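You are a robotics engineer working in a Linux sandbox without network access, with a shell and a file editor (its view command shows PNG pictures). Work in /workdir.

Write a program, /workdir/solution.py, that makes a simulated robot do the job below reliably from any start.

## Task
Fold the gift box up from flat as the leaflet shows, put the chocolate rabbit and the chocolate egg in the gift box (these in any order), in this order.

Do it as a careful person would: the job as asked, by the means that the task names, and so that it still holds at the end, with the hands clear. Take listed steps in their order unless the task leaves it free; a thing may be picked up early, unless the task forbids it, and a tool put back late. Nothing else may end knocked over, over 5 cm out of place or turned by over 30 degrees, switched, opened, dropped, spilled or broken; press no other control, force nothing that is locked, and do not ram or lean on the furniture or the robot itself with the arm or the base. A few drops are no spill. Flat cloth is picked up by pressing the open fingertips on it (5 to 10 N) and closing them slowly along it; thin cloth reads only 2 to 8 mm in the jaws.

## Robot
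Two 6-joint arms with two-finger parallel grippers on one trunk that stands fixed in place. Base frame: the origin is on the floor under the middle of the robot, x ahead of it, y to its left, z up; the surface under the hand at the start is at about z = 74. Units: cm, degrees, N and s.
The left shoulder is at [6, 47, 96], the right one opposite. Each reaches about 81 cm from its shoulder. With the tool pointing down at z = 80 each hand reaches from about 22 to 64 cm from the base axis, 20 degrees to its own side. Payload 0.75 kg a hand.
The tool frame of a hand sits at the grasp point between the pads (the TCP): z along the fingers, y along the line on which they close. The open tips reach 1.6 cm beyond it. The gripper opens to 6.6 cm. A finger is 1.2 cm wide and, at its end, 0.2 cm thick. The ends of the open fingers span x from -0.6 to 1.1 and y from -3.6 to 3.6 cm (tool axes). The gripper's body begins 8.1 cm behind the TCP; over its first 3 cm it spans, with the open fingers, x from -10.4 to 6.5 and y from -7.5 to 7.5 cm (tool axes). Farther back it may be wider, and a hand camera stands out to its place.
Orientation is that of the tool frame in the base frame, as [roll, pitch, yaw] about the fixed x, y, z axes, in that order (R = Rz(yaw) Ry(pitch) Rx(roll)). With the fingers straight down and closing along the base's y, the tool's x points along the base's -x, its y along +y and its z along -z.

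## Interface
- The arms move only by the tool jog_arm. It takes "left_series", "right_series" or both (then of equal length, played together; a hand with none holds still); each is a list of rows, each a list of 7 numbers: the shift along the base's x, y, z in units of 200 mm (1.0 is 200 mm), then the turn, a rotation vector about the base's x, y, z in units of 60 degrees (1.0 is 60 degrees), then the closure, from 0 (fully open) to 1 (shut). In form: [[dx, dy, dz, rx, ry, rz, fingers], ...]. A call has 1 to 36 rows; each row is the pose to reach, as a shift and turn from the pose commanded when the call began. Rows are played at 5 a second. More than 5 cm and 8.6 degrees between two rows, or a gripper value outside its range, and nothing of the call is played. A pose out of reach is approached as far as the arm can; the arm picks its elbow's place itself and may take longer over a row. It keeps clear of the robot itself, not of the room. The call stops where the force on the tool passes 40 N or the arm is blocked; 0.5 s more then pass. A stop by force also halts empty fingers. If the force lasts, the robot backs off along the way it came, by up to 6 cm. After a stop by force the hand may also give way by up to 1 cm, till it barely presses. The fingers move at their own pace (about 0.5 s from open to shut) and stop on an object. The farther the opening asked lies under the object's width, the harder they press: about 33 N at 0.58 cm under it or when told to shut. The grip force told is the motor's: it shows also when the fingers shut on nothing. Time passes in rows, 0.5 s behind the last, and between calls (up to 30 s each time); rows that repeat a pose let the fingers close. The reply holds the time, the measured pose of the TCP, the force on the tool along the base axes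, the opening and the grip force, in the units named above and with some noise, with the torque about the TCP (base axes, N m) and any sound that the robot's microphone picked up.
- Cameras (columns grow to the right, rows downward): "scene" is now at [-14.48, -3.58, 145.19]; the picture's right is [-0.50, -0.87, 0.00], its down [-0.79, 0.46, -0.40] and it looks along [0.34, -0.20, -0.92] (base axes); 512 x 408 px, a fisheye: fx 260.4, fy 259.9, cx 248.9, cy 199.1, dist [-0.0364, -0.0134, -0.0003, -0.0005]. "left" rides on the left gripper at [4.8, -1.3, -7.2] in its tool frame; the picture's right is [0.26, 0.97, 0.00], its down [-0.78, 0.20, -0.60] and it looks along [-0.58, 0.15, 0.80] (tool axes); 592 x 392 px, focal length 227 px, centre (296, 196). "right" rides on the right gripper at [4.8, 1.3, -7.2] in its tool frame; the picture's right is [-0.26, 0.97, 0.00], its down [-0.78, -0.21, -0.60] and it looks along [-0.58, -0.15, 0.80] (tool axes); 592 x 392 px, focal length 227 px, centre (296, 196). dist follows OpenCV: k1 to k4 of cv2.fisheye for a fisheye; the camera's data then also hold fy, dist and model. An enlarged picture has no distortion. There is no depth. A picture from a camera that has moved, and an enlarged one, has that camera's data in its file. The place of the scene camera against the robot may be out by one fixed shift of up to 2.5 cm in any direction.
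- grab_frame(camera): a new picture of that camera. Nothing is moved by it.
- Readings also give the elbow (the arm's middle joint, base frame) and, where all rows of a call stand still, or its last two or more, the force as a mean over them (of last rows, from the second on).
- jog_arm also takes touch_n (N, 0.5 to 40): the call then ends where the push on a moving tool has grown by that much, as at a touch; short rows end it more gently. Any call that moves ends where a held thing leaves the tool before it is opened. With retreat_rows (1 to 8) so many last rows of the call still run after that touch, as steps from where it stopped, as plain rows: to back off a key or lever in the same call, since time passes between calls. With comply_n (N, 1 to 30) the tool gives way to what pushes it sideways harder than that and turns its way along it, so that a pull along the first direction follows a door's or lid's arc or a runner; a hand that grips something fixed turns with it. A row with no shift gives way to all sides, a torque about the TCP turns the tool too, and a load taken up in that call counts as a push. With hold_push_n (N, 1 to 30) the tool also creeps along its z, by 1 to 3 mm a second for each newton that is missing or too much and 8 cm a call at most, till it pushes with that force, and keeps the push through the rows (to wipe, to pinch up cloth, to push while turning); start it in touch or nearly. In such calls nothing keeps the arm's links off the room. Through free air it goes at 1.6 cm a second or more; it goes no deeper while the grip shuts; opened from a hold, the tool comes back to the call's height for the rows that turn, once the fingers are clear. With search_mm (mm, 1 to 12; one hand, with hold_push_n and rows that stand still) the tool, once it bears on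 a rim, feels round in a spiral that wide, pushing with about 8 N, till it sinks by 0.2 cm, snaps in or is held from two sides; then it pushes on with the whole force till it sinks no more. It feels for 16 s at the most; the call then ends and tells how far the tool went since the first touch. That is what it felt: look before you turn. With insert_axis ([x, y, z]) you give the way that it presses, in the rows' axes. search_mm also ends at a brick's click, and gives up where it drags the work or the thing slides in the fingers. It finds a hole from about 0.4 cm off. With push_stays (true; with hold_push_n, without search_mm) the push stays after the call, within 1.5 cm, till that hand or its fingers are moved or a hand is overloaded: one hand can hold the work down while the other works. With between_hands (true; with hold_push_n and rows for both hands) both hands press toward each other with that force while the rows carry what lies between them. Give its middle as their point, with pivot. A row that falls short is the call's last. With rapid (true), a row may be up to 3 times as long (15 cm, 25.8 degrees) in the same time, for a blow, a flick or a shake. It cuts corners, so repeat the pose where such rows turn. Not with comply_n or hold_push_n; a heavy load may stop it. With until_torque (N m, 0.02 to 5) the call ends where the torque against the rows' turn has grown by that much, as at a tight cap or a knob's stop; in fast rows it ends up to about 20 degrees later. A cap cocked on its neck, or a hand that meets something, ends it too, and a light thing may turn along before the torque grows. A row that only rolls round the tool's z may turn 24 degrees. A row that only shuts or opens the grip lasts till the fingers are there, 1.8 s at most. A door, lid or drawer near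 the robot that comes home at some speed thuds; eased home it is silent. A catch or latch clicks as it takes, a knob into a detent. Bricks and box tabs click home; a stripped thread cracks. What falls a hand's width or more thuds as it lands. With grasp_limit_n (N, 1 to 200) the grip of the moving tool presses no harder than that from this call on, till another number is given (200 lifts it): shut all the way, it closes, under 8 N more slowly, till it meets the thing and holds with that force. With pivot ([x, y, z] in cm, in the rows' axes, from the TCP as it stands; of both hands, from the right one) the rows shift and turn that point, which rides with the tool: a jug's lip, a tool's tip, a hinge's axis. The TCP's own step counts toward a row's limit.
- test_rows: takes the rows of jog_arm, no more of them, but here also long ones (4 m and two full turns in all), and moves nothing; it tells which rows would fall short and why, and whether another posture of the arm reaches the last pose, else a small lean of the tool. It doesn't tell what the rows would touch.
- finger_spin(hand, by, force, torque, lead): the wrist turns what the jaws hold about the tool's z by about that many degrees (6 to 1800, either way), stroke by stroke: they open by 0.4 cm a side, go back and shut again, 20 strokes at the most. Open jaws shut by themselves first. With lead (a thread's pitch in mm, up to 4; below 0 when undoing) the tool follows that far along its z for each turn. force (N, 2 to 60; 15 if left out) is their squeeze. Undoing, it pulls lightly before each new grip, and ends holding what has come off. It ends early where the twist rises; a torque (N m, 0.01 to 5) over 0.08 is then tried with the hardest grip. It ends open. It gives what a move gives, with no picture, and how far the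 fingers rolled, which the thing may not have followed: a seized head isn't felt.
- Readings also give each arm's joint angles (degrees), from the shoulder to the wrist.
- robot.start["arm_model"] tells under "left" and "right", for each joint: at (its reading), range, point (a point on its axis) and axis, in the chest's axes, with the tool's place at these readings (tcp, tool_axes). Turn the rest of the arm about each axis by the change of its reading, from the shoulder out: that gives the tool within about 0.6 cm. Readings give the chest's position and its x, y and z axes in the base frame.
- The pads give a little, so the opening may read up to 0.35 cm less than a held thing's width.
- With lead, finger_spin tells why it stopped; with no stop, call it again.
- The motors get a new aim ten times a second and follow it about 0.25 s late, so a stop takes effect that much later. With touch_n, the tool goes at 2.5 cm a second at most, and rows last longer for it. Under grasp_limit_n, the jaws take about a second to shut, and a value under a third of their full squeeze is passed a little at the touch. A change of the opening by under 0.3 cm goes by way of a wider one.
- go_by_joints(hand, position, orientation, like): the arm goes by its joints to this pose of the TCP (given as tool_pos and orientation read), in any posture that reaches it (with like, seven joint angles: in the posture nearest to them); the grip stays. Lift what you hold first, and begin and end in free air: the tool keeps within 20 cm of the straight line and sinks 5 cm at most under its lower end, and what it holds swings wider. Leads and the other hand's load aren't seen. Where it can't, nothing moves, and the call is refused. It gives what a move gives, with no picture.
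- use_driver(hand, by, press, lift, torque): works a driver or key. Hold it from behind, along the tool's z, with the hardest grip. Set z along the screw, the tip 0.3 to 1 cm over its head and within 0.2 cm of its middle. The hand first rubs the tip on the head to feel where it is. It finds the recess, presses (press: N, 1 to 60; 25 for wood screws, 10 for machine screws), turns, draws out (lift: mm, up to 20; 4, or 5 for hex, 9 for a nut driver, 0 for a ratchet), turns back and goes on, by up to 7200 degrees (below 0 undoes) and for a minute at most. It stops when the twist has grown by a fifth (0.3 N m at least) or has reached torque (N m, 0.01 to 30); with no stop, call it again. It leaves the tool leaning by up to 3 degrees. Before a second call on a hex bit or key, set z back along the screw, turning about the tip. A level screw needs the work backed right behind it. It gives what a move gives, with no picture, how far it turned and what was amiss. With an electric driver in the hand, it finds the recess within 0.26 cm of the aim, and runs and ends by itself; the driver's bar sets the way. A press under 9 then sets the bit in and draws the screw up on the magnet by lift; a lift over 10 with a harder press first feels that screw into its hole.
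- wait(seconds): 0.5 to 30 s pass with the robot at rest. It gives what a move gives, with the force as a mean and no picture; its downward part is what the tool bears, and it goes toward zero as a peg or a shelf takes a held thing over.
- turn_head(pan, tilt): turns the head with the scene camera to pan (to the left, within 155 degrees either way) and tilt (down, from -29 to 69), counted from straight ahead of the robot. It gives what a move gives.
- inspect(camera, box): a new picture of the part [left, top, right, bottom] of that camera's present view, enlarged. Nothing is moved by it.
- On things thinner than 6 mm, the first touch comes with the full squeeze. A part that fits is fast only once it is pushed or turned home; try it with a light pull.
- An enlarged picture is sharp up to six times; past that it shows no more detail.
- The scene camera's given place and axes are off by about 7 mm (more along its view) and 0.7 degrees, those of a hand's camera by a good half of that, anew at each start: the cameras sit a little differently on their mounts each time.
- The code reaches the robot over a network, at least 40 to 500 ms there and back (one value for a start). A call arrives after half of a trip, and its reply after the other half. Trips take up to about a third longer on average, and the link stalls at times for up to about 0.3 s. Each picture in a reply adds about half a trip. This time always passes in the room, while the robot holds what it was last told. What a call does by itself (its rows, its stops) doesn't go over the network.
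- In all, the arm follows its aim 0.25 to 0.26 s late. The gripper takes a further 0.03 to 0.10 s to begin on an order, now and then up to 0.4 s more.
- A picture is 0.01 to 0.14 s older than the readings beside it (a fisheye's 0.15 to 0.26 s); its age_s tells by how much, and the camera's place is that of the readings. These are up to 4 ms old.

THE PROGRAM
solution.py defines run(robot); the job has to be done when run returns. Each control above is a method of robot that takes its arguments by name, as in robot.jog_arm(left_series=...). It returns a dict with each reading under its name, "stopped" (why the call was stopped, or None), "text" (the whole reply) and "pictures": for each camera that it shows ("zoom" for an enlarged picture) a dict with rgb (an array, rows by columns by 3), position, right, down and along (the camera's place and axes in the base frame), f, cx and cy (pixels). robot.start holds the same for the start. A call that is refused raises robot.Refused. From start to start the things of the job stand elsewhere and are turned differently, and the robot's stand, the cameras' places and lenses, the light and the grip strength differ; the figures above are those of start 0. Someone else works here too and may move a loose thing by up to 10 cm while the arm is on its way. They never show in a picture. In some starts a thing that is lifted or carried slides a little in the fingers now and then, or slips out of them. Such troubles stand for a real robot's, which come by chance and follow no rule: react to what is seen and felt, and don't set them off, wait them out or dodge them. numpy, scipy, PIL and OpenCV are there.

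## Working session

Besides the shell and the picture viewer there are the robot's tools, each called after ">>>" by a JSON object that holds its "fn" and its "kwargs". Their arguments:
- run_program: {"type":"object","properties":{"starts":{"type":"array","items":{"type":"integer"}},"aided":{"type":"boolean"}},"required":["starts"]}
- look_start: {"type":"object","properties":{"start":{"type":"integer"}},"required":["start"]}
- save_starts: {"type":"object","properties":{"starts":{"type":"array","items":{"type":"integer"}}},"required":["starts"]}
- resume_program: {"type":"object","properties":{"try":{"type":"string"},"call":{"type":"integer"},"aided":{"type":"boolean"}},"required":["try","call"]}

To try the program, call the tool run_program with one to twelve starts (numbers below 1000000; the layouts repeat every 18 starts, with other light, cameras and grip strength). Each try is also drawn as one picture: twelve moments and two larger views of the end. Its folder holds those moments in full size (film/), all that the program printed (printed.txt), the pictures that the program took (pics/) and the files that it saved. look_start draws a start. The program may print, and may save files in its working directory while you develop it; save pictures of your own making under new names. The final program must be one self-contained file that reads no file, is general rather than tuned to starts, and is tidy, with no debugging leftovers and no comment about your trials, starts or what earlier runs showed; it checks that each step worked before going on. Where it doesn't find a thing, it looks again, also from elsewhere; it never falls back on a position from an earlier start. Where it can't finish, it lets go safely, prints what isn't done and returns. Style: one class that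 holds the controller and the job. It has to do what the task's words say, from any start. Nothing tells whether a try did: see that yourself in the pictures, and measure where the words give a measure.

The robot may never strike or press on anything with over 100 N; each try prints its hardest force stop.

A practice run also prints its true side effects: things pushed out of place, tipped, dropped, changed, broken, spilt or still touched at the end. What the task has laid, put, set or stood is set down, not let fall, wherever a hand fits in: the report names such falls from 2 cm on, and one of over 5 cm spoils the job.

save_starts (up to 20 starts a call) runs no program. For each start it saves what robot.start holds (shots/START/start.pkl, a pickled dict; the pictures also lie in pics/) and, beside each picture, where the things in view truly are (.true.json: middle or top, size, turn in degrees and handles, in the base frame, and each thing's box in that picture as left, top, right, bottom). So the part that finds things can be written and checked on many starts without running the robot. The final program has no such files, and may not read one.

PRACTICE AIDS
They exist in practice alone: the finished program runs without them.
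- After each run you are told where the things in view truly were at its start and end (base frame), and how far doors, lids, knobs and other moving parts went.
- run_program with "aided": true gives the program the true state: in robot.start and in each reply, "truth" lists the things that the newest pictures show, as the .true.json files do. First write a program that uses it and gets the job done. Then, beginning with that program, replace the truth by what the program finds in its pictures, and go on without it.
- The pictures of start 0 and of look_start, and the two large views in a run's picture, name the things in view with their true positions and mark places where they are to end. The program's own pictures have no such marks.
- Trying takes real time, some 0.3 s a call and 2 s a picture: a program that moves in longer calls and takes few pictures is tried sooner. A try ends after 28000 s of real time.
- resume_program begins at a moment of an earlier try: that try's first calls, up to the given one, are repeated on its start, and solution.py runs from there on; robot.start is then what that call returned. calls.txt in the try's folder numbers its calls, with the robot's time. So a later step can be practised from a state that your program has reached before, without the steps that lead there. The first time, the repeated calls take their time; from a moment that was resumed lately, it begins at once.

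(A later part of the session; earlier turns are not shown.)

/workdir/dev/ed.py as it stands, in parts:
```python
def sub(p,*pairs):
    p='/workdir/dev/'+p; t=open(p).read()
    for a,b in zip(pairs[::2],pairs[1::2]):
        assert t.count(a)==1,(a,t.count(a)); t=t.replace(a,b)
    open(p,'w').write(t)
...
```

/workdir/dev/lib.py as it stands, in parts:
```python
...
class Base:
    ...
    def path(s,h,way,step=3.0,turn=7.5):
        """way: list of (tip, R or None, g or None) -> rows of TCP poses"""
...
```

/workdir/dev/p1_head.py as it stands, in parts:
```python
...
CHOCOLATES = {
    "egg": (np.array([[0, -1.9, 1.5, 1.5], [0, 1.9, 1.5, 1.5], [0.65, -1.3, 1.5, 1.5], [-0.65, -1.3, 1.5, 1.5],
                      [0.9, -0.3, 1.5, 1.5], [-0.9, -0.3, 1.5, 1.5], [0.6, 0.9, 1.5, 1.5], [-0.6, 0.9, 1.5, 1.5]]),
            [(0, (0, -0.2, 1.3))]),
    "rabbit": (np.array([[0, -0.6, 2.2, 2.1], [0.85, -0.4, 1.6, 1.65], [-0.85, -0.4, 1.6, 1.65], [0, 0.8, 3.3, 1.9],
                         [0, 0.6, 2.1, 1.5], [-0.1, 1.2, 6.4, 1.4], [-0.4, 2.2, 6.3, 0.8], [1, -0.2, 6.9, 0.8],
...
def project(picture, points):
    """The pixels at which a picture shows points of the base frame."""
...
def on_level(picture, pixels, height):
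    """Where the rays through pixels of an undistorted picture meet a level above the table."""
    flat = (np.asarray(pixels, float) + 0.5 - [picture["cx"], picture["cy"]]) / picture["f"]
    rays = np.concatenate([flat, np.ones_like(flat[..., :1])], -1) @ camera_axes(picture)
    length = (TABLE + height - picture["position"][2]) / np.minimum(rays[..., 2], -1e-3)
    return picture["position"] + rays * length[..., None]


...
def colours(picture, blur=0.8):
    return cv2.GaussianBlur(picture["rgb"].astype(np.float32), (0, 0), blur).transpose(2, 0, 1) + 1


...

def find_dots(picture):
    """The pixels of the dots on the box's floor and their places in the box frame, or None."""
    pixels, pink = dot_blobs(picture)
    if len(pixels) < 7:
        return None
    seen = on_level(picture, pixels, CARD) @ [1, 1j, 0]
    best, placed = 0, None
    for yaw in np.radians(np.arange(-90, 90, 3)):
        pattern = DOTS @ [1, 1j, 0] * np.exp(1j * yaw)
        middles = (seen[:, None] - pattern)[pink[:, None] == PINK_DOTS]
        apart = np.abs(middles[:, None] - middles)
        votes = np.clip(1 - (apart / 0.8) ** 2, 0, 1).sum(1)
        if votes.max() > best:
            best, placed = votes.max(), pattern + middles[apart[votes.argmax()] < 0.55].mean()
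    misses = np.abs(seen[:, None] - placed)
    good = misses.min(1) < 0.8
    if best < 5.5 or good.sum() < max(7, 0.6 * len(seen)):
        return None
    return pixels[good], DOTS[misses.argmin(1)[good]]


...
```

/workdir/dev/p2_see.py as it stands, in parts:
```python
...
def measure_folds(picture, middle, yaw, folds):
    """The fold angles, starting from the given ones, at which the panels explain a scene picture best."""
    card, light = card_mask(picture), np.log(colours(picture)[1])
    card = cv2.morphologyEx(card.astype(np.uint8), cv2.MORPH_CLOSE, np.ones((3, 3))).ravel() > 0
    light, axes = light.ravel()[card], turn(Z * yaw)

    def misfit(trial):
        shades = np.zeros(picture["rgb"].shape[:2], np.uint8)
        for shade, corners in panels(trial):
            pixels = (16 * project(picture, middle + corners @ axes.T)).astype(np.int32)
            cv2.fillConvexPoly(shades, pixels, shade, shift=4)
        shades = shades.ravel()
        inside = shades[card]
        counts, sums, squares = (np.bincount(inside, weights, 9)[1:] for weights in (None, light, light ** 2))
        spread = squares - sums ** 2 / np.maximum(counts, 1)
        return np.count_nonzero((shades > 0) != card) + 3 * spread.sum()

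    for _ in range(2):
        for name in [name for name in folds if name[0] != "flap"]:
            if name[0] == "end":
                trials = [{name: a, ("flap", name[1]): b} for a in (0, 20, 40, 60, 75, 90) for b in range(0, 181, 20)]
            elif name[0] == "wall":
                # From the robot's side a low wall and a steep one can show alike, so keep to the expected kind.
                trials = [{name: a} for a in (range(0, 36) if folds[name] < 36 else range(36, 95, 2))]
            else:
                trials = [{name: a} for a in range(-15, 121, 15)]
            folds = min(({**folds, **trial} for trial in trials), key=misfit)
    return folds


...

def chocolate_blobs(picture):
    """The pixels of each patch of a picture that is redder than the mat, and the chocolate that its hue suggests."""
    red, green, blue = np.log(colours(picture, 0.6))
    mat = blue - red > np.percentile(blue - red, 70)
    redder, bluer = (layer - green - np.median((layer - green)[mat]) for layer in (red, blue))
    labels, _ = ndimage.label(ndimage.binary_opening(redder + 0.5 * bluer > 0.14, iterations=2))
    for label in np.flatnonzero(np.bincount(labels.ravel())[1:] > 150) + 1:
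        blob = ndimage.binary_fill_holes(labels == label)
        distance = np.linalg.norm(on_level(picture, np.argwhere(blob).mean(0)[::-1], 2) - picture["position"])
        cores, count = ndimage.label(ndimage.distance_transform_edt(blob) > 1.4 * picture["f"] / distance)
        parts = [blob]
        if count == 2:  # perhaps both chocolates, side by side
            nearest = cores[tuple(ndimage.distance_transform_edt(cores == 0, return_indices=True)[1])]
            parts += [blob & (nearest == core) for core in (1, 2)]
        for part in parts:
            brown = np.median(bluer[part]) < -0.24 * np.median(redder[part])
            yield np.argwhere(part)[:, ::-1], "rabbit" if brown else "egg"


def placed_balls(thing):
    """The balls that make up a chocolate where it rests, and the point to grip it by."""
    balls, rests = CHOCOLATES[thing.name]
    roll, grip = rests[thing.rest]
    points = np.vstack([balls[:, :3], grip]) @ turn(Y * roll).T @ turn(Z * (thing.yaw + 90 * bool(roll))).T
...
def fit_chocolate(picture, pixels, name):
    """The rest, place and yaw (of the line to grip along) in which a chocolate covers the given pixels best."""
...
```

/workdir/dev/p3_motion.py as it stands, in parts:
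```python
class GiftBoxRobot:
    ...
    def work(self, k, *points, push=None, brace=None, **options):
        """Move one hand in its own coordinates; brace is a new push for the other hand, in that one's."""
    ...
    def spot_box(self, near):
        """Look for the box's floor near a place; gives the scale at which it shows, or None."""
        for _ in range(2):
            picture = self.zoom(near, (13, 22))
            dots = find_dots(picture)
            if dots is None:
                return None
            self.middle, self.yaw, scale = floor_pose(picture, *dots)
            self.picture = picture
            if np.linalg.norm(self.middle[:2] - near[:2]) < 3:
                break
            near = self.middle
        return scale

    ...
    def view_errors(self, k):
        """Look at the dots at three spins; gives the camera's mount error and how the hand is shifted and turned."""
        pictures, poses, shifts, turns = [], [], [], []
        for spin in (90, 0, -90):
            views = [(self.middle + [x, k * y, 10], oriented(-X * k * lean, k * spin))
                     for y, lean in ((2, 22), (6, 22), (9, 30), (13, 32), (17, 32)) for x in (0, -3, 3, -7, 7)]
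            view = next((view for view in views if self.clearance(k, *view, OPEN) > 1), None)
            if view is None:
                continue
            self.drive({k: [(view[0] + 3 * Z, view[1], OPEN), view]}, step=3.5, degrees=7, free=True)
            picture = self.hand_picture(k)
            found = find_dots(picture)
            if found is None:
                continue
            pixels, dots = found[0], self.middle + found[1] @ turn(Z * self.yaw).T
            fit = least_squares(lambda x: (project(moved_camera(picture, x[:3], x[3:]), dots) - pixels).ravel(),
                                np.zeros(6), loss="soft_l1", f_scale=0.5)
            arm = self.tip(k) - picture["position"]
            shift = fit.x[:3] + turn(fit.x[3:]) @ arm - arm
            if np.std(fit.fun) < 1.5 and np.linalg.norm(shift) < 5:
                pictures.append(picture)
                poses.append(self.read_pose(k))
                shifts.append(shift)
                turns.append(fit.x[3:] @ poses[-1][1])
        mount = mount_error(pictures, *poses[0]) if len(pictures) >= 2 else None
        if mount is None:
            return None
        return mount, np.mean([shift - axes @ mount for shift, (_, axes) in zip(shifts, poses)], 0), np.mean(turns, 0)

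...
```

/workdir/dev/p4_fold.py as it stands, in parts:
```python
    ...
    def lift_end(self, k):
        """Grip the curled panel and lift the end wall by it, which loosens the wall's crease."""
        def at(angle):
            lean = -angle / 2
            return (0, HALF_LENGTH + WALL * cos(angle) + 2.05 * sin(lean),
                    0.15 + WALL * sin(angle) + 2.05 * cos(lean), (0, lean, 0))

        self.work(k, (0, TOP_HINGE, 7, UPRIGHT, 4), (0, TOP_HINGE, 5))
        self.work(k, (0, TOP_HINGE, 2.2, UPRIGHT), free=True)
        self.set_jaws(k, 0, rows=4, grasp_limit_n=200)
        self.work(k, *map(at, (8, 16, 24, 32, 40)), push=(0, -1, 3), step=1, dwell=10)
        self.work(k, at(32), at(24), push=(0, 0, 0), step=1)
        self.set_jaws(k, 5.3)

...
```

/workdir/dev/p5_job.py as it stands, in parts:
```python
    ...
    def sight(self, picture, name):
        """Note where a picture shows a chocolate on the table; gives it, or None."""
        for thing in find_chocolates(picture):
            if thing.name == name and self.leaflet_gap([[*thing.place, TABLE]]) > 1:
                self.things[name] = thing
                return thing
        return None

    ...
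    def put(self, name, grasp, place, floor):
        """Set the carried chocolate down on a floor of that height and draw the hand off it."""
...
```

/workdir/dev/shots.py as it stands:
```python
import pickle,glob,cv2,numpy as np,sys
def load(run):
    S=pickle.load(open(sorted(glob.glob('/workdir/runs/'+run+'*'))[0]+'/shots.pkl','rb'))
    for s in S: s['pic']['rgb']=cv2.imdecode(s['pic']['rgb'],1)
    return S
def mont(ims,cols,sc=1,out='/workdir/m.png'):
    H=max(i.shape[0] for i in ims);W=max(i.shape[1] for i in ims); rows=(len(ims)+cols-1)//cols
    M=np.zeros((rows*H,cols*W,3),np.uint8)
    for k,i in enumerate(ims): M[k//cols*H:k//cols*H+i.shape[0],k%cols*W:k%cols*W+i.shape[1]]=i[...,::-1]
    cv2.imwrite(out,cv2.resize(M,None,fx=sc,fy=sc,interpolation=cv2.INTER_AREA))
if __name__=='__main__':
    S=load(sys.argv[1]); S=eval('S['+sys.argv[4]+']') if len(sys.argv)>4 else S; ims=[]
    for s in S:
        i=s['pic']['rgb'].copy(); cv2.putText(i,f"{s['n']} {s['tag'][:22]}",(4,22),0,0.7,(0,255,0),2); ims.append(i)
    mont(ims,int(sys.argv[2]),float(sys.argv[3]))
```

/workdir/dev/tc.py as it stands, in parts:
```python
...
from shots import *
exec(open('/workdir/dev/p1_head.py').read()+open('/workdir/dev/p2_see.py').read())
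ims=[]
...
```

View /workdir/m.png

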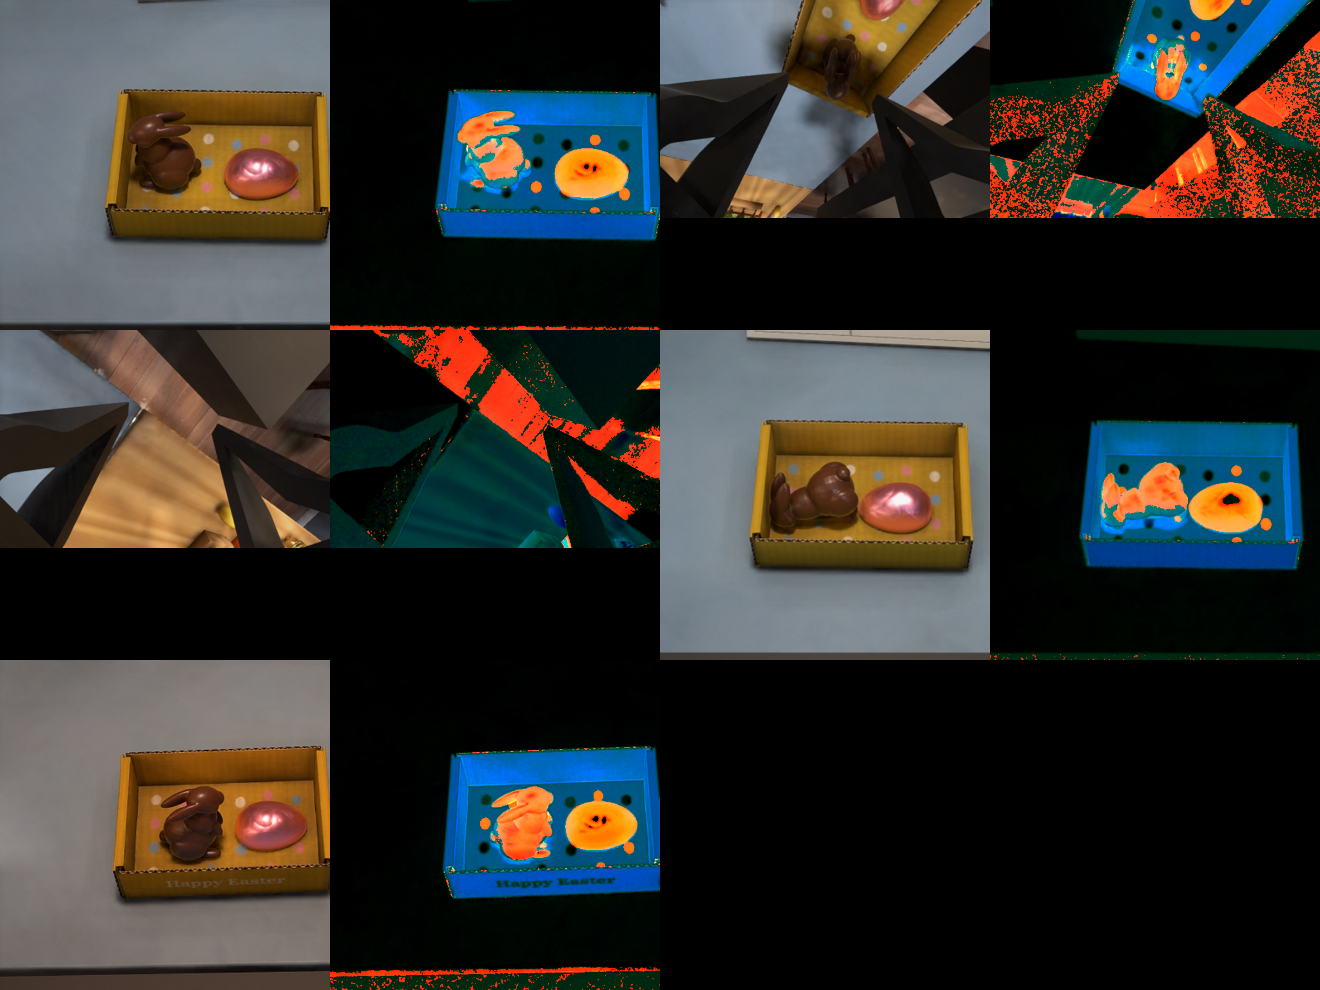

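```bash
cd /workdir/dev; python3 - <<'E'
from ed import *
put('p2_see.py','chocolate_blobs','''
def chocolate_blobs(picture):
    """The pixels of each patch that is redder than the mat, the chocolate of its hue, and if mat lies around it."""
    red, green, blue = np.log(colours(picture, 0.6))
    bluest = blue - red > np.percentile(blue - red, 70)
    redder, bluer, lighter = (layer - np.median(layer[bluest]) for layer in (red - green, blue - green, green))
    mat = (np.abs(redder) < 0.15) & (np.abs(bluer) < 0.15) & (lighter > -1.1)
    # The first test tells chocolate from wood, the second from the card whose colour it takes on in the box.
    for mask in (redder + 0.5 * bluer > 0.14, redder + 0.25 * bluer > 0.27):
        labels, _ = ndimage.label(ndimage.binary_opening(mask, iterations=2))
        for label in np.flatnonzero(np.bincount(labels.ravel())[1:] > 150) + 1:
            blob = ndimage.binary_fill_holes(labels == label)
            distance = np.linalg.norm(on_level(picture, np.argwhere(blob).mean(0)[::-1], 2) - picture["position"])
            depth = (ndimage.distance_transform_edt(blob) - ndimage.distance_transform_edt(~blob)) * distance / picture["f"]
            cores, count = ndimage.label(depth > 1.4)
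            parts, on_mat = [blob], mat[(depth < 0) & (depth > -1.5)].mean() > 0.35
            if count == 2:  # perhaps both chocolates, side by side
                nearest = cores[tuple(ndimage.distance_transform_edt(cores == 0, return_indices=True)[1])]
                parts += [blob & (nearest == core) for core in (1, 2)]
            for part in parts if depth.max() > 0.9 else ():
                brown = np.median(bluer[part]) < -0.24 * np.median(redder[part])
                yield np.argwhere(part)[:, ::-1], "rabbit" if brown else "egg", on_mat
''')
put('p2_see.py','find_chocolates','''
def find_chocolates(picture, box):
    """The chocolates that a picture seems to show on the mat or the box, the best fit first."""
    found = []
    for pixels, hue, on_mat in chocolate_blobs(picture):
        seen = on_level(picture, pixels, 2)[:, :2]
        small, large = np.sqrt(np.linalg.eigvalsh(np.cov(seen.T)).clip(0))
        if (0.8 < small < 2.6 and large < 6.5 and np.all(np.abs(seen.mean(0) - (45, 0)) < (30, 57))
                and (on_mat or np.linalg.norm(seen.mean(0) - box[:2]) < 22)):
            fits = [fit_chocolate(picture, pixels, name) for name in CHOCOLATES]
            found.append(min(fits, key=lambda thing: thing.misfit + 0.06 * (thing.name != hue)))
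    return sorted((thing for thing in found if thing.misfit < 0.35), key=lambda thing: thing.misfit)
''')
sub('p5_job.py','find_chocolates(picture):','find_chocolates(picture, self.middle):')
sub('p2_see.py','''                trials = [{name: a, ("flap", name[1]): b} for a in (0, 20, 40, 60, 75, 90) for b in range(0, 181, 20)]
''','''                trials = [{name: a, ("flap", name[1]): b} for b in range(0, 181, 10)
                          for a in ((20, 40, 55, 75, 90) if folds[name] else (0,))]
''')
sub('p4_fold.py','''        self.work(k, *map(at, (8, 16, 24, 32, 40))''','''        self.folds["end", k] = 20
        self.work(k, *map(at, (8, 16, 24, 32, 40))''')
sub('p1_head.py','''def find_dots(picture):
    """The pixels of the dots on the box's floor and their places in the box frame, or None."""''','''def find_dots(picture, expected):
    """The pixels of the dots on the box's floor and their places in the box frame, or None.

    The pattern repeats itself, so where only a part of it shows, the fit at the expected place wins.
    """''','''        votes = np.clip(1 - (apart / 0.8) ** 2, 0, 1).sum(1)
''','''        votes = np.clip(1 - (apart / 0.8) ** 2, 0, 1).sum(1) - 1.5 * (np.abs(middles - expected @ [1, 1j, 0]) > 2.5)
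''','if best < 5.5 or','if best < 5 or')
sub('p3_motion.py','''            dots = find_dots(picture)
            if dots is None:
                return None''','''            dots = find_dots(picture, self.middle)
            if dots is None:
                return None''','''        dots = find_dots(picture)
        if dots is None:
            return False''','''        dots = find_dots(picture, self.middle)
        if dots is None:
            return False''','found = find_dots(picture)','found = find_dots(picture, self.middle)')
E
cat > tc2.py <<'E'
import sys,time; sys.path.insert(0,'/workdir/dev')
from shots import *
exec(open('/workdir/dev/p1_head.py').read()+open('/workdir/dev/p2_see.py').read())
import re
for run in sys.argv[1:]:
    log=open(sorted(glob.glob('/workdir/runs/'+run+'*'))[0]+'/log.txt').read()
    ns=sorted({int(n) for n in re.findall(r'^#(\d+) (?:egg|rabbit) ',log,re.M)}); seen=set(); o=run; t=time.process_time(); c=0
    for s in load(run):
        if s['n'] not in ns: continue
        T={n:s['truth'].get('chocolate '+n) for n in CHOCOLATES}
        key=(s['kind'],s['pic']['f']//50,str([np.round(t_['centre']) for t_ in T.values() if t_]))
        if key in seen: continue
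        seen.add(key); F=find_chocolates(s['pic'],s['middle']); c+=1
        for n,t_ in T.items():
            f=next((f for f in F if f.name==n),None); px=project(s['pic'],t_['centre']) if t_ else (-1,-1); H,W=s['pic']['rgb'].shape[:2]
            inview=15<px[0]<W-15 and 15<px[1]<H-15
            if f and t_:
                e=np.linalg.norm(f.place-t_['centre'][:2])
                if e>1.2 or f.misfit>0.25: o+=f" [{s['n']}{s['kind'][0]} {n[0]}{f.rest} e{e:.1f} m{f.misfit:.2f}]"
            elif inview: o+=f" [{s['n']}{s['kind'][0]} {n[0]} MISS]"
    print(o,c,'pics %.1fs each'%((time.process_time()-t)/c),flush=True)
E
(python3 tc2.py 084_start8 083_start1 084_start16 > /tmp/a.txt &  python3 tc2.py 075_start1 075_start3 084_start12 > /tmp/b.txt; wait; cat /tmp/a.txt /tmp/b.txt)
```

```text
084_start8 [97z r0 e0.1 m0.33] [615l e0 e53.5 m0.26] 24 pics 2.8s each
083_start1 [422z r1 e1.3 m0.19] [565z r1 e1.3 m0.21] [568l e0 e14.3 m0.18] [568l r1 e1.9 m0.21] [583z r1 e2.0 m0.30] 7 pics 1.3s each
084_start16 [28z e0 e53.0 m0.26] 6 pics 1.9s each
075_start1 [474l e MISS] 13 pics 2.1s each
075_start3 [33z r0 e1.2 m0.07] [97z r MISS] [150z r0 e1.2 m0.12] 17 pics 2.3s each
084_start12 [33z e0 e58.0 m0.14] [35z e0 e0.6 m0.25] [37r e0 e1.3 m0.05] [73z r0 e1.3 m0.09] [109z r0 e1.2 m0.11] 10 pics 1.7s each
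```

```bash
cd /workdir && ls dev && wc -l dev/p*.py && cat dev/p1_head.py
```

```text
brief.py
c1.py
e1.py
e10.py
e11.py
e12.py
e13.py
e14.py
e15.py
e16.py
e17.py
e2.py
e3.py
e4.py
e5.py
e6.py
e7.py
e8.py
e9.py
ed.py
id.py
id2.py
lc.sh
lg.sh
lib.py
mk.sh
mont.py
p1_head.py
p2_see.py
p3_motion.py
p4_073.bak
p4_fold.py
p5_job.py
rab.py
shots.py
show.sh
sk.py
sk_064.py
tc.py
tc2.py
tf.py
top.py
vis.py
wrap.py
  288 dev/p1_head.py
  142 dev/p2_see.py
  436 dev/p3_motion.py
  232 dev/p4_fold.py
  275 dev/p5_job.py
 1373 total
"""Folds a roll-end gift box from its flat blank and puts a chocolate egg and rabbit into it.

Lengths are in cm, angles in degrees, forces in N. A hand is named by its side k: +1 left, -1 right.
The box frame lies in the middle of the box's floor, z counted from the table. Each hand sees it
in its own coordinates: y points to the end that this hand folds and x to the long wall that it
folds (the left hand takes the back wall), so one description of a move serves both hands.
A hand's attitude is (lean toward x, lean toward y, spin); at spin 0 the jaws close along y.
"""
import re
from itertools import product
from types import SimpleNamespace

import cv2
import numpy as np
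from scipy import ndimage
from scipy.optimize import least_squares, minimize
from scipy.spatial.transform import Rotation

LEFT, RIGHT = 1, -1
SIDES = (LEFT, RIGHT)
NAMES = {LEFT: "left", RIGHT: "right"}
X, Y, Z = np.eye(3)
DOWN = np.diag([-1.0, 1.0, -1.0])
TABLE = 74.0
DECK = 17.3  # the hands must stay ahead of the robot's own deck
OPEN = 6.6

# The arms: driven joints, their friction band (deg), stiffness (N m / deg) and give under gravity.
JOINTS = [0, 1, 3, 4, 5, 6]
BAND = np.array([0.2, 1.2, 0.46, 0.15, 0.15, 0.15])
STIFFNESS = np.array([3.0, 3.5, 5.2, 1.0, 1.3, 0.7])
SAG = np.array([0.0, 3.24, 0.72, 8.0, 3.7, 0.0])
AT_REST = np.array([0.0, 0.35, 0.0, 0.0, 0.0, 0.0])
TIP = (0.25, 0.0, 1.6)  # the point between the fingertips, in tool axes
PADS = (0.25, 0.0, 0.75)
CORNERS = np.array([[0.85, -3.33, 1.6], [0.85, 3.33, 1.6]])  # of the open fingertips, nearest to the camera

# The blank.
CARD = 0.3
HALF_WIDTH, HALF_LENGTH, WALL = 6.15, 9.3, 4.85
TOP_HINGE, FLAP_EDGE = 14.15, 19.35
EAR = [(0.4, 0), (4.65, 0), (4.65, 3.3), (3.2, 5.3), (0.4, 5.3)]
DOTS = np.array([[(1.5 - j) * 2.715 + 0.33 * (-1) ** i, (2.5 - i) * 2.67, CARD]
                 for i in range(6) for j in range(4)])
PINK_DOTS = np.array([(i + j) % 3 == 1 for i in range(6) for j in range(4)])

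# The chocolates, as balls (x, y, z, radius), and the ways they can rest (roll, point to grip them by).
CHOCOLATES = {
    "egg": (np.array([[0, -1.9, 1.5, 1.5], [0, 1.9, 1.5, 1.5], [0.65, -1.3, 1.5, 1.5], [-0.65, -1.3, 1.5, 1.5],
                      [0.9, -0.3, 1.5, 1.5], [-0.9, -0.3, 1.5, 1.5], [0.6, 0.9, 1.5, 1.5], [-0.6, 0.9, 1.5, 1.5]]),
            [(0, (0, -0.2, 1.3))]),
    "rabbit": (np.array([[0, -0.6, 2.2, 2.1], [0.85, -0.4, 1.6, 1.65], [-0.85, -0.4, 1.6, 1.65], [0, 0.8, 3.3, 1.9],
                         [0, 0.6, 2.1, 1.5], [-0.1, 1.2, 6.4, 1.4], [-0.4, 2.2, 6.3, 0.8], [1, -0.2, 6.9, 0.8],
                         [0, -0.9, 6.6, 0.7], [1.6, -1.2, 6.6, 0.6], [0.1, -1.8, 6.5, 0.5], [0, -2.6, 1.2, 0.6],
                         [1.45, 1.5, 0.6, 0.65], [-1.45, 1.5, 0.6, 0.65]]),
               [(0, (0, -0.3, 1.8)), (93, (0, 0, 2.7)), (-102, (0, 0, 2.7))])}
GENTLE = 9  # the squeeze that hollow chocolate is held with

# The box is folded here, where both hands reach all of it: first its long walls, then its ends.
WORK_X, WORK_Y = 36.5, 4.0
EARS_AT = SimpleNamespace(x=35.5, y=1.0, yaw=0, short=0.8, beyond=1.5, aside=1.5, askew=3.5)
ENDS_AT = SimpleNamespace(x=35.5, y=1.0, yaw=0, short=2.5, beyond=2.5, aside=4, askew=9)
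UPRIGHT, RESTING, HOLDING = (0, 0, 0), (0, 22, 0), (0, 22, 90)


def sin(angle):
    return np.sin(np.radians(angle))


def cos(angle):
    return np.cos(np.radians(angle))


def turn(vector):
    """The rotation matrix of a rotation vector in degrees."""
    return Rotation.from_rotvec(np.radians(vector)).as_matrix()


def turn_of(matrix):
    return np.degrees(Rotation.from_matrix(matrix).as_rotvec())


def oriented(tilt, spin):
    """A tool that points down, spun about the vertical and then tilted."""
    return turn(tilt) @ turn(Z * spin) @ DOWN


def tilt_and_spin(axes):
    hinge = np.cross(-Z, axes[:, 2])
    size = np.linalg.norm(hinge)
    tilt = hinge / max(size, 1e-9) * np.degrees(np.arctan2(size, -axes[2, 2]))
    return tilt, turn_of(turn(-tilt) @ axes @ DOWN)[2]


# ---------------------------------------------------------------- the arms

def forward(arm, q):
    """The TCP, the tool's axes and the Jacobian (per degree) at the joint angles q."""
    axes, shift, hinges, points = np.eye(3), np.zeros(3), [], []
    for axis, point, angle in zip(arm.axis, arm.point, q - arm.at):
        hinges.append(axes @ axis)
        points.append(axes @ point + shift)
        step = turn(axis * angle)
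        shift = axes @ (point - step @ point) + shift
        axes = axes @ step
    tcp = axes @ arm.tcp + shift
    hinges = np.array(hinges)
    sweep = np.radians(np.cross(hinges, tcp - np.array(points)))
    return tcp, axes @ arm.axes, np.vstack([sweep.T, hinges.T])


def inverse(arm, tcp, axes, q):
    """The joint angles near q for a pose, and whether the arm can take it."""
    q = np.array(q, float)
    for _ in range(40):
        now, now_axes, jacobian = forward(arm, q)
        miss = np.r_[tcp - now, turn_of(axes @ now_axes.T)]
        if np.abs(miss).max() < 1e-3:
            return q, bool(np.all((q > arm.range[:, 0] + 1) & (q < arm.range[:, 1] - 1)))
        step = np.linalg.solve(jacobian.T @ jacobian + 1e-5 * np.eye(6), jacobian.T @ miss)
        q += step * min(1, 20 / np.abs(step).max())
    return q, False


def sag(arm, q):
    """How far each joint gives under the arm's weight."""
    _, axes, jacobian = forward(arm, q)
    lever = np.cross(jacobian[3:].T, 0.014 * axes[:, 0] - 0.155 * axes[:, 2])[:, 2]
    return (0.573 * jacobian[2] + lever) * SAG


def hand_parts(opening):
    """The rail, motor, camera, wrist and fingers of a hand as blocks (from, to) along the tool's axes."""
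    parts = [(-2.6, 2.6, -7.6, 7.6, -11.5, -7.0), (-10.6, -2.6, -2.3, 2.3, -13.0, -8.0),
             (2.6, 6.5, -2.6, 2.6, -8.8, -5.8), (-2.8, 2.8, -3.0, 3.0, -22.0, -11.0)]
    half = opening / 2
    for back, front, wide, thick in ((-7.0, -3.0, 1.7, 2.8), (-3.0, -0.7, 1.3, 1.9), (-0.7, 1.6, 0.9, 0.8)):
        parts += [(-wide, wide, half, half + thick, back, front), (-wide, wide, -half - thick, -half, back, front)]
    return np.reshape(parts, (-1, 3, 2))


def hand_shape(opening):
    """Points all over a hand, in tool axes."""
    grids = [np.meshgrid(*[np.linspace(low, high, int((high - low) / 2.5) + 2) for low, high in part])
             for part in hand_parts(opening)]
    return np.vstack([np.stack(grid, -1).reshape(-1, 3) for grid in grids])


def hand_gap(tcp, axes, opening, balls):
    """The room between a hand and balls (x, y, z, radius)."""
    parts, middles = hand_parts(opening), ((balls[:, :3] - tcp) @ axes)[:, None]
    outside = np.maximum(parts[..., 0] - middles, middles - parts[..., 1])
    gaps = np.linalg.norm(outside.clip(0), axis=2) + outside.max(2).clip(max=0) - balls[:, 3:]
    return gaps.min(initial=np.inf)


# ---------------------------------------------------------------- the cameras

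def camera_axes(picture):
    return np.array([picture["right"], picture["down"], picture["along"]])


def project(picture, points):
    """The pixels at which a picture shows points of the base frame."""
    x, y, z = np.moveaxis((np.asarray(points, float) - picture["position"]) @ camera_axes(picture).T, -1, 0)
    if picture.get("model") == "fisheye":
        radius = np.hypot(x, y) + 1e-9
        angle = np.arctan2(radius, z)
        scale = angle * np.polyval([*picture["dist"][::-1], 1], angle ** 2) / radius
    else:
        scale = 1 / np.maximum(z, 0.1)
    return np.stack([picture["cx"] + picture["f"] * scale * x,
                     picture["cy"] + picture.get("fy", picture["f"]) * scale * y], -1) - 0.5


def on_level(picture, pixels, height):
    """Where the rays through pixels of an undistorted picture meet a level above the table."""
    flat = (np.asarray(pixels, float) + 0.5 - [picture["cx"], picture["cy"]]) / picture["f"]
    rays = np.concatenate([flat, np.ones_like(flat[..., :1])], -1) @ camera_axes(picture)
    length = (TABLE + height - picture["position"][2]) / np.minimum(rays[..., 2], -1e-3)
    return picture["position"] + rays * length[..., None]


def sample(picture, layer, points):
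    """The values of a layer of a picture at points of the base frame; NaN outside of it."""
    u, v = np.moveaxis(project(picture, points), -1, 0)
    return ndimage.map_coordinates(layer.astype(np.float32), [v, u], order=1, cval=np.nan)


def colours(picture, blur=0.8):
    return cv2.GaussianBlur(picture["rgb"].astype(np.float32), (0, 0), blur).transpose(2, 0, 1) + 1


def card_mask(picture):
    red, green, blue = colours(picture)
    return (blue < 0.66 * green) & (red > 0.9 * green) & (red < 1.75 * green) & (green > 22)


def dot_blobs(picture):
    """The pixels of the round holes in the card's colour, and which of them are pink."""
    labels, _ = ndimage.label(~card_mask(picture))
    rim = np.r_[labels[0], labels[-1], labels[:, 0], labels[:, -1]]
    pixels, pink = [], []
    for label, (rows, columns) in ndimage.value_indices(labels, ignore_value=0).items():
        if not 12 < len(rows) < 3000 or label in rim:
            continue
        blob = np.c_[columns, rows]
        small, large = np.sqrt(np.linalg.eigvalsh(np.cov(on_level(picture, blob, CARD)[:, :2].T)).clip(0))
        if small > 0.16 and large < min(0.46, 1.8 * small):
            red, green, _ = np.median(picture["rgb"][rows, columns], 0)
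            pixels.append(blob.mean(0))
            pink.append(red > 1.38 * green)
    return np.reshape(pixels, (-1, 2)), np.array(pink, bool)


def find_dots(picture, expected):
    """The pixels of the dots on the box's floor and their places in the box frame, or None.

    The pattern repeats itself, so where only a part of it shows, the fit at the expected place wins.
    """
    pixels, pink = dot_blobs(picture)
    if len(pixels) < 7:
        return None
    seen = on_level(picture, pixels, CARD) @ [1, 1j, 0]
    best, placed = 0, None
    for yaw in np.radians(np.arange(-90, 90, 3)):
        pattern = DOTS @ [1, 1j, 0] * np.exp(1j * yaw)
        middles = (seen[:, None] - pattern)[pink[:, None] == PINK_DOTS]
        apart = np.abs(middles[:, None] - middles)
        votes = np.clip(1 - (apart / 0.8) ** 2, 0, 1).sum(1) - 1.5 * (np.abs(middles - expected @ [1, 1j, 0]) > 2.5)
        if votes.max() > best:
            best, placed = votes.max(), pattern + middles[apart[votes.argmax()] < 0.55].mean()
    misses = np.abs(seen[:, None] - placed)
    good = misses.min(1) < 0.8
    if best < 5 or good.sum() < max(7, 0.6 * len(seen)):
        return None
    return pixels[good], DOTS[misses.argmin(1)[good]]


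def floor_pose(picture, pixels, dots):
    """The middle and yaw of the box's floor, and how much too large the picture shows it."""
    seen, pattern = on_level(picture, pixels, CARD) @ [1, 1j, 0], dots @ [1, 1j, 0]
    weights = np.ones(len(seen))
    for _ in range(4):
        factor, middle = np.linalg.lstsq(np.c_[pattern, np.ones(len(seen))] * weights[:, None],
                                         seen * weights, rcond=None)[0]
        weights = 1 / np.maximum(np.abs(factor * pattern + middle - seen), 0.05)
    return np.array([middle.real, middle.imag, TABLE]), np.degrees(np.angle(factor)), abs(factor)


def moved_camera(picture, shift, rotation=(0, 0, 0)):
    right, down, along = camera_axes(picture) @ turn(rotation).T
    return dict(picture, position=picture["position"] + shift, right=right, down=down, along=along)


def mount_error(pictures, tcp, axes):
    """How far a hand's camera is from its given place, in tool axes, by where it shows the open fingertips."""
    picture, light = pictures[0], np.max([colours(each, 0.6).max(0) for each in pictures], 0)
    pixels = []
    for corner in CORNERS:
        near, beyond = project(picture, tcp + [corner, corner + [0.5, -0.12 * corner[1], 0.8]] @ axes.T)
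        u, v = near.astype(int) - 35
        window = cv2.resize(light[v:v + 70, u:u + 70], None, fx=4, fy=4).clip(0, 255).astype(np.uint8)
        labels, _ = ndimage.label(cv2.threshold(window, 0, 1, cv2.THRESH_BINARY_INV + cv2.THRESH_OTSU)[1])
        finger = np.argwhere(labels == np.bincount(labels[labels > 0]).argmax())[:, ::-1]
        pixels.append((finger[(finger @ (beyond - near)).argmax()] + 0.5) / 4 - 0.5 + [u, v])
    fit = least_squares(lambda x: (project(moved_camera(picture, axes @ x), tcp + CORNERS @ axes.T) - pixels).ravel(),
                        np.zeros(3))
    return fit.x if np.abs(fit.fun).max() < 2.5 and np.linalg.norm(fit.x) < 2 else None


def find_leaflet(picture):
    """The middle and yaw of the leaflet's foot: a long straight step from blue mat to white board."""
    red, green, blue = colours(picture)
    blueness, card = np.log(blue / red), card_mask(picture)
    depth, width = np.arange(36, 76, 0.25), np.arange(-50, 50, 0.5)
    best, found = 0, None
    for yaw in np.arange(-30, 31, 1.0):
        grid = np.stack(np.broadcast_arrays(depth[:, None], width, TABLE), -1) @ turn(Z * yaw).T
        tone, light, yellow = (sample(picture, layer, grid) for layer in (blueness, green, card))
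        near, far = slice(0, -5), slice(5, None)
        step = np.clip(np.nan_to_num(tone[near] - tone[far]) - 0.1, 0, 0.2) / 0.2
        step *= (light[far] > 0.8 * light[near]) & (yellow[near] < 0.5) & (yellow[far] < 0.5)
        score = ndimage.uniform_filter(step, (4, 84), mode="constant")
        if score.max() > best:
            row, column = np.unravel_index(score.argmax(), score.shape)
            best, found = score.max(), (grid[row + 2, column], yaw)
    return found if best > 0.35 else None
```

```bash
cd /workdir && cat dev/p2_see.py
```

```text
# ---------------------------------------------------------------- the folds

def panels(folds):
    """The corners of the blank's panels in the box frame, each with the number of its shade, from back to front.

    The folds are named ("wall", k), ("ear", k, side), ("end", k) and ("flap", k) in the hands' own coordinates.
    """
    def sheet(shade, k, origin, across, along, outline):
        return shade, (origin + np.array(outline) @ [across, along] + Z * CARD / 2) * [k, k, 1]

    def rectangle(shade, k, origin, across, along, length, half):
        return sheet(shade, k, origin, across, along, [(0, -half), (length, -half), (length, half), (0, half)])

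    low, high = [rectangle(1, 1, -HALF_WIDTH * X, X, Y, 2 * HALF_WIDTH, HALF_LENGTH)], []
    for k in SIDES:
        end, flap = folds["end", k], folds["end", k] + folds["flap", k]
        up = Y * cos(end) + Z * sin(end)
        low.append(rectangle(1 if end < 25 else 6 + k, k, HALF_LENGTH * Y, up, X, WALL, 6.35))
        (low if flap < 25 else high).append(rectangle(
            1 if flap < 25 else 7 + k, k, HALF_LENGTH * Y + WALL * up, Y * cos(flap) + Z * sin(flap), X, 4.9, 6.1))
    walls = {}
    for k in SIDES:
        angle, shade = folds["wall", k], 3 + k
        up, inward = X * cos(angle) + Z * sin(angle), Z * cos(angle) - X * sin(angle)
        walls[k] = [rectangle(shade, k, HALF_WIDTH * X, up, Y, 4.7, 9)]
        for end in SIDES:
            ear = folds["ear", end, end * k]
            walls[k].append(sheet(shade, k, HALF_WIDTH * X + 9 * end * k * Y, up,
                                  Y * end * k * cos(ear) + inward * sin(ear), EAR))
    return low + walls[LEFT] + high + walls[RIGHT]


def measure_folds(picture, middle, yaw, folds):
    """The fold angles, starting from the given ones, at which the panels explain a scene picture best."""
    card, light = card_mask(picture), np.log(colours(picture)[1])
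    card = cv2.morphologyEx(card.astype(np.uint8), cv2.MORPH_CLOSE, np.ones((3, 3))).ravel() > 0
    light, axes = light.ravel()[card], turn(Z * yaw)

    def misfit(trial):
        shades = np.zeros(picture["rgb"].shape[:2], np.uint8)
        for shade, corners in panels(trial):
            pixels = (16 * project(picture, middle + corners @ axes.T)).astype(np.int32)
            cv2.fillConvexPoly(shades, pixels, shade, shift=4)
        shades = shades.ravel()
        inside = shades[card]
        counts, sums, squares = (np.bincount(inside, weights, 9)[1:] for weights in (None, light, light ** 2))
        spread = squares - sums ** 2 / np.maximum(counts, 1)
        return np.count_nonzero((shades > 0) != card) + 3 * spread.sum()

    for _ in range(2):
        for name in [name for name in folds if name[0] != "flap"]:
            if name[0] == "end":
                trials = [{name: a, ("flap", name[1]): b} for b in range(0, 181, 10)
                          for a in ((20, 40, 55, 75, 90) if folds[name] else (0,))]
            elif name[0] == "wall":
                # From the robot's side a low wall and a steep one can show alike, so keep to the expected kind.
                trials = [{name: a} for a in (range(0, 36) if folds[name] < 36 else range(36, 95, 2))]
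            else:
                trials = [{name: a} for a in range(-15, 121, 15)]
            folds = min(({**folds, **trial} for trial in trials), key=misfit)
    return folds


# ---------------------------------------------------------------- the chocolates

def chocolate_blobs(picture):
    """The pixels of each patch that is redder than the mat, the chocolate of its hue, and if mat lies around it."""
    red, green, blue = np.log(colours(picture, 0.6))
    bluest = blue - red > np.percentile(blue - red, 70)
    redder, bluer, lighter = (layer - np.median(layer[bluest]) for layer in (red - green, blue - green, green))
    mat = (np.abs(redder) < 0.15) & (np.abs(bluer) < 0.15) & (lighter > -1.1)
    # The first test tells chocolate from wood, the second from the card whose colour it takes on in the box.
    for mask in (redder + 0.5 * bluer > 0.14, redder + 0.25 * bluer > 0.27):
        labels, _ = ndimage.label(ndimage.binary_opening(mask, iterations=2))
        for label in np.flatnonzero(np.bincount(labels.ravel())[1:] > 150) + 1:
            blob = ndimage.binary_fill_holes(labels == label)
            distance = np.linalg.norm(on_level(picture, np.argwhere(blob).mean(0)[::-1], 2) - picture["position"])
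            depth = (ndimage.distance_transform_edt(blob) - ndimage.distance_transform_edt(~blob)) * distance / picture["f"]
            cores, count = ndimage.label(depth > 1.4)
            parts, on_mat = [blob], mat[(depth < 0) & (depth > -1.5)].mean() > 0.35
            if count == 2:  # perhaps both chocolates, side by side
                nearest = cores[tuple(ndimage.distance_transform_edt(cores == 0, return_indices=True)[1])]
                parts += [blob & (nearest == core) for core in (1, 2)]
            for part in parts if depth.max() > 0.9 else ():
                brown = np.median(bluer[part]) < -0.24 * np.median(redder[part])
                yield np.argwhere(part)[:, ::-1], "rabbit" if brown else "egg", on_mat


def placed_balls(thing):
    """The balls that make up a chocolate where it rests, and the point to grip it by."""
    balls, rests = CHOCOLATES[thing.name]
    roll, grip = rests[thing.rest]
    points = np.vstack([balls[:, :3], grip]) @ turn(Y * roll).T @ turn(Z * (thing.yaw + 90 * bool(roll))).T
    points += np.r_[thing.place - points[-1, :2], TABLE - (points[:-1, 2] - balls[:, 3]).min()]
    return np.c_[points[:-1], balls[:, 3]], points[-1]


def fit_chocolate(picture, pixels, name):
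    """The rest, place and yaw (of the line to grip along) in which a chocolate covers the given pixels best."""
    span, seen = np.ptp(pixels, axis=0).max(), on_level(picture, pixels, 2)[:, :2].mean(0)
    corner, window = pixels.min(0) - span // 2, np.zeros((2 * span + 2, 2 * span + 2), np.uint8)
    window[tuple((pixels - corner).T[::-1])] = 1

    def drawn(rest, x):
        balls, _ = placed_balls(SimpleNamespace(name=name, rest=rest, place=x[:2], yaw=20 * x[2]))
        sizes = balls[:, 3] * picture["f"] / ((balls[:, :3] - picture["position"]) @ picture["along"]).clip(1)
        image = np.zeros_like(window)
        for centre, size in zip(16 * (project(picture, balls[:, :3]) - corner), 16 * sizes):
            cv2.circle(image, centre.astype(int).tolist(), int(size), 1, -1, shift=4)
        return image

    def misfit(x, rest):
        image = drawn(rest, x)
        return np.count_nonzero(image ^ window) / np.count_nonzero(image | window)

    starts = []
    for rest, yaw in product(range(len(CHOCOLATES[name][1])), range(0, 360, 20)):
        x = np.r_[seen, yaw / 20]
        shown = np.argwhere(drawn(rest, x))[:, ::-1] + corner
        x[:2] += seen - on_level(picture, shown, 2)[:, :2].mean(0) if len(shown) else 0
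        starts.append((misfit(x, rest), rest, x))
    things = []
    for _, rest, x in sorted(starts, key=lambda start: start[0])[:4]:
        fit = minimize(misfit, x, (rest,), "Nelder-Mead",
                       options=dict(initial_simplex=x + 0.4 * np.eye(4, 3, -1), xatol=0.02, fatol=0.002))
        things.append(SimpleNamespace(name=name, rest=rest, place=fit.x[:2], yaw=20 * fit.x[2], misfit=fit.fun))
    return min(things, key=lambda thing: thing.misfit)


def find_chocolates(picture, box):
    """The chocolates that a picture seems to show on the mat or the box, the best fit first."""
    found = []
    for pixels, hue, on_mat in chocolate_blobs(picture):
        seen = on_level(picture, pixels, 2)[:, :2]
        small, large = np.sqrt(np.linalg.eigvalsh(np.cov(seen.T)).clip(0))
        if (0.8 < small < 2.6 and large < 6.5 and np.all(np.abs(seen.mean(0) - (45, 0)) < (30, 57))
                and (on_mat or np.linalg.norm(seen.mean(0) - box[:2]) < 22)):
            fits = [fit_chocolate(picture, pixels, name) for name in CHOCOLATES]
            found.append(min(fits, key=lambda thing: thing.misfit + 0.06 * (thing.name != hue)))
    return sorted((thing for thing in found if thing.misfit < 0.35), key=lambda thing: thing.misfit)
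```

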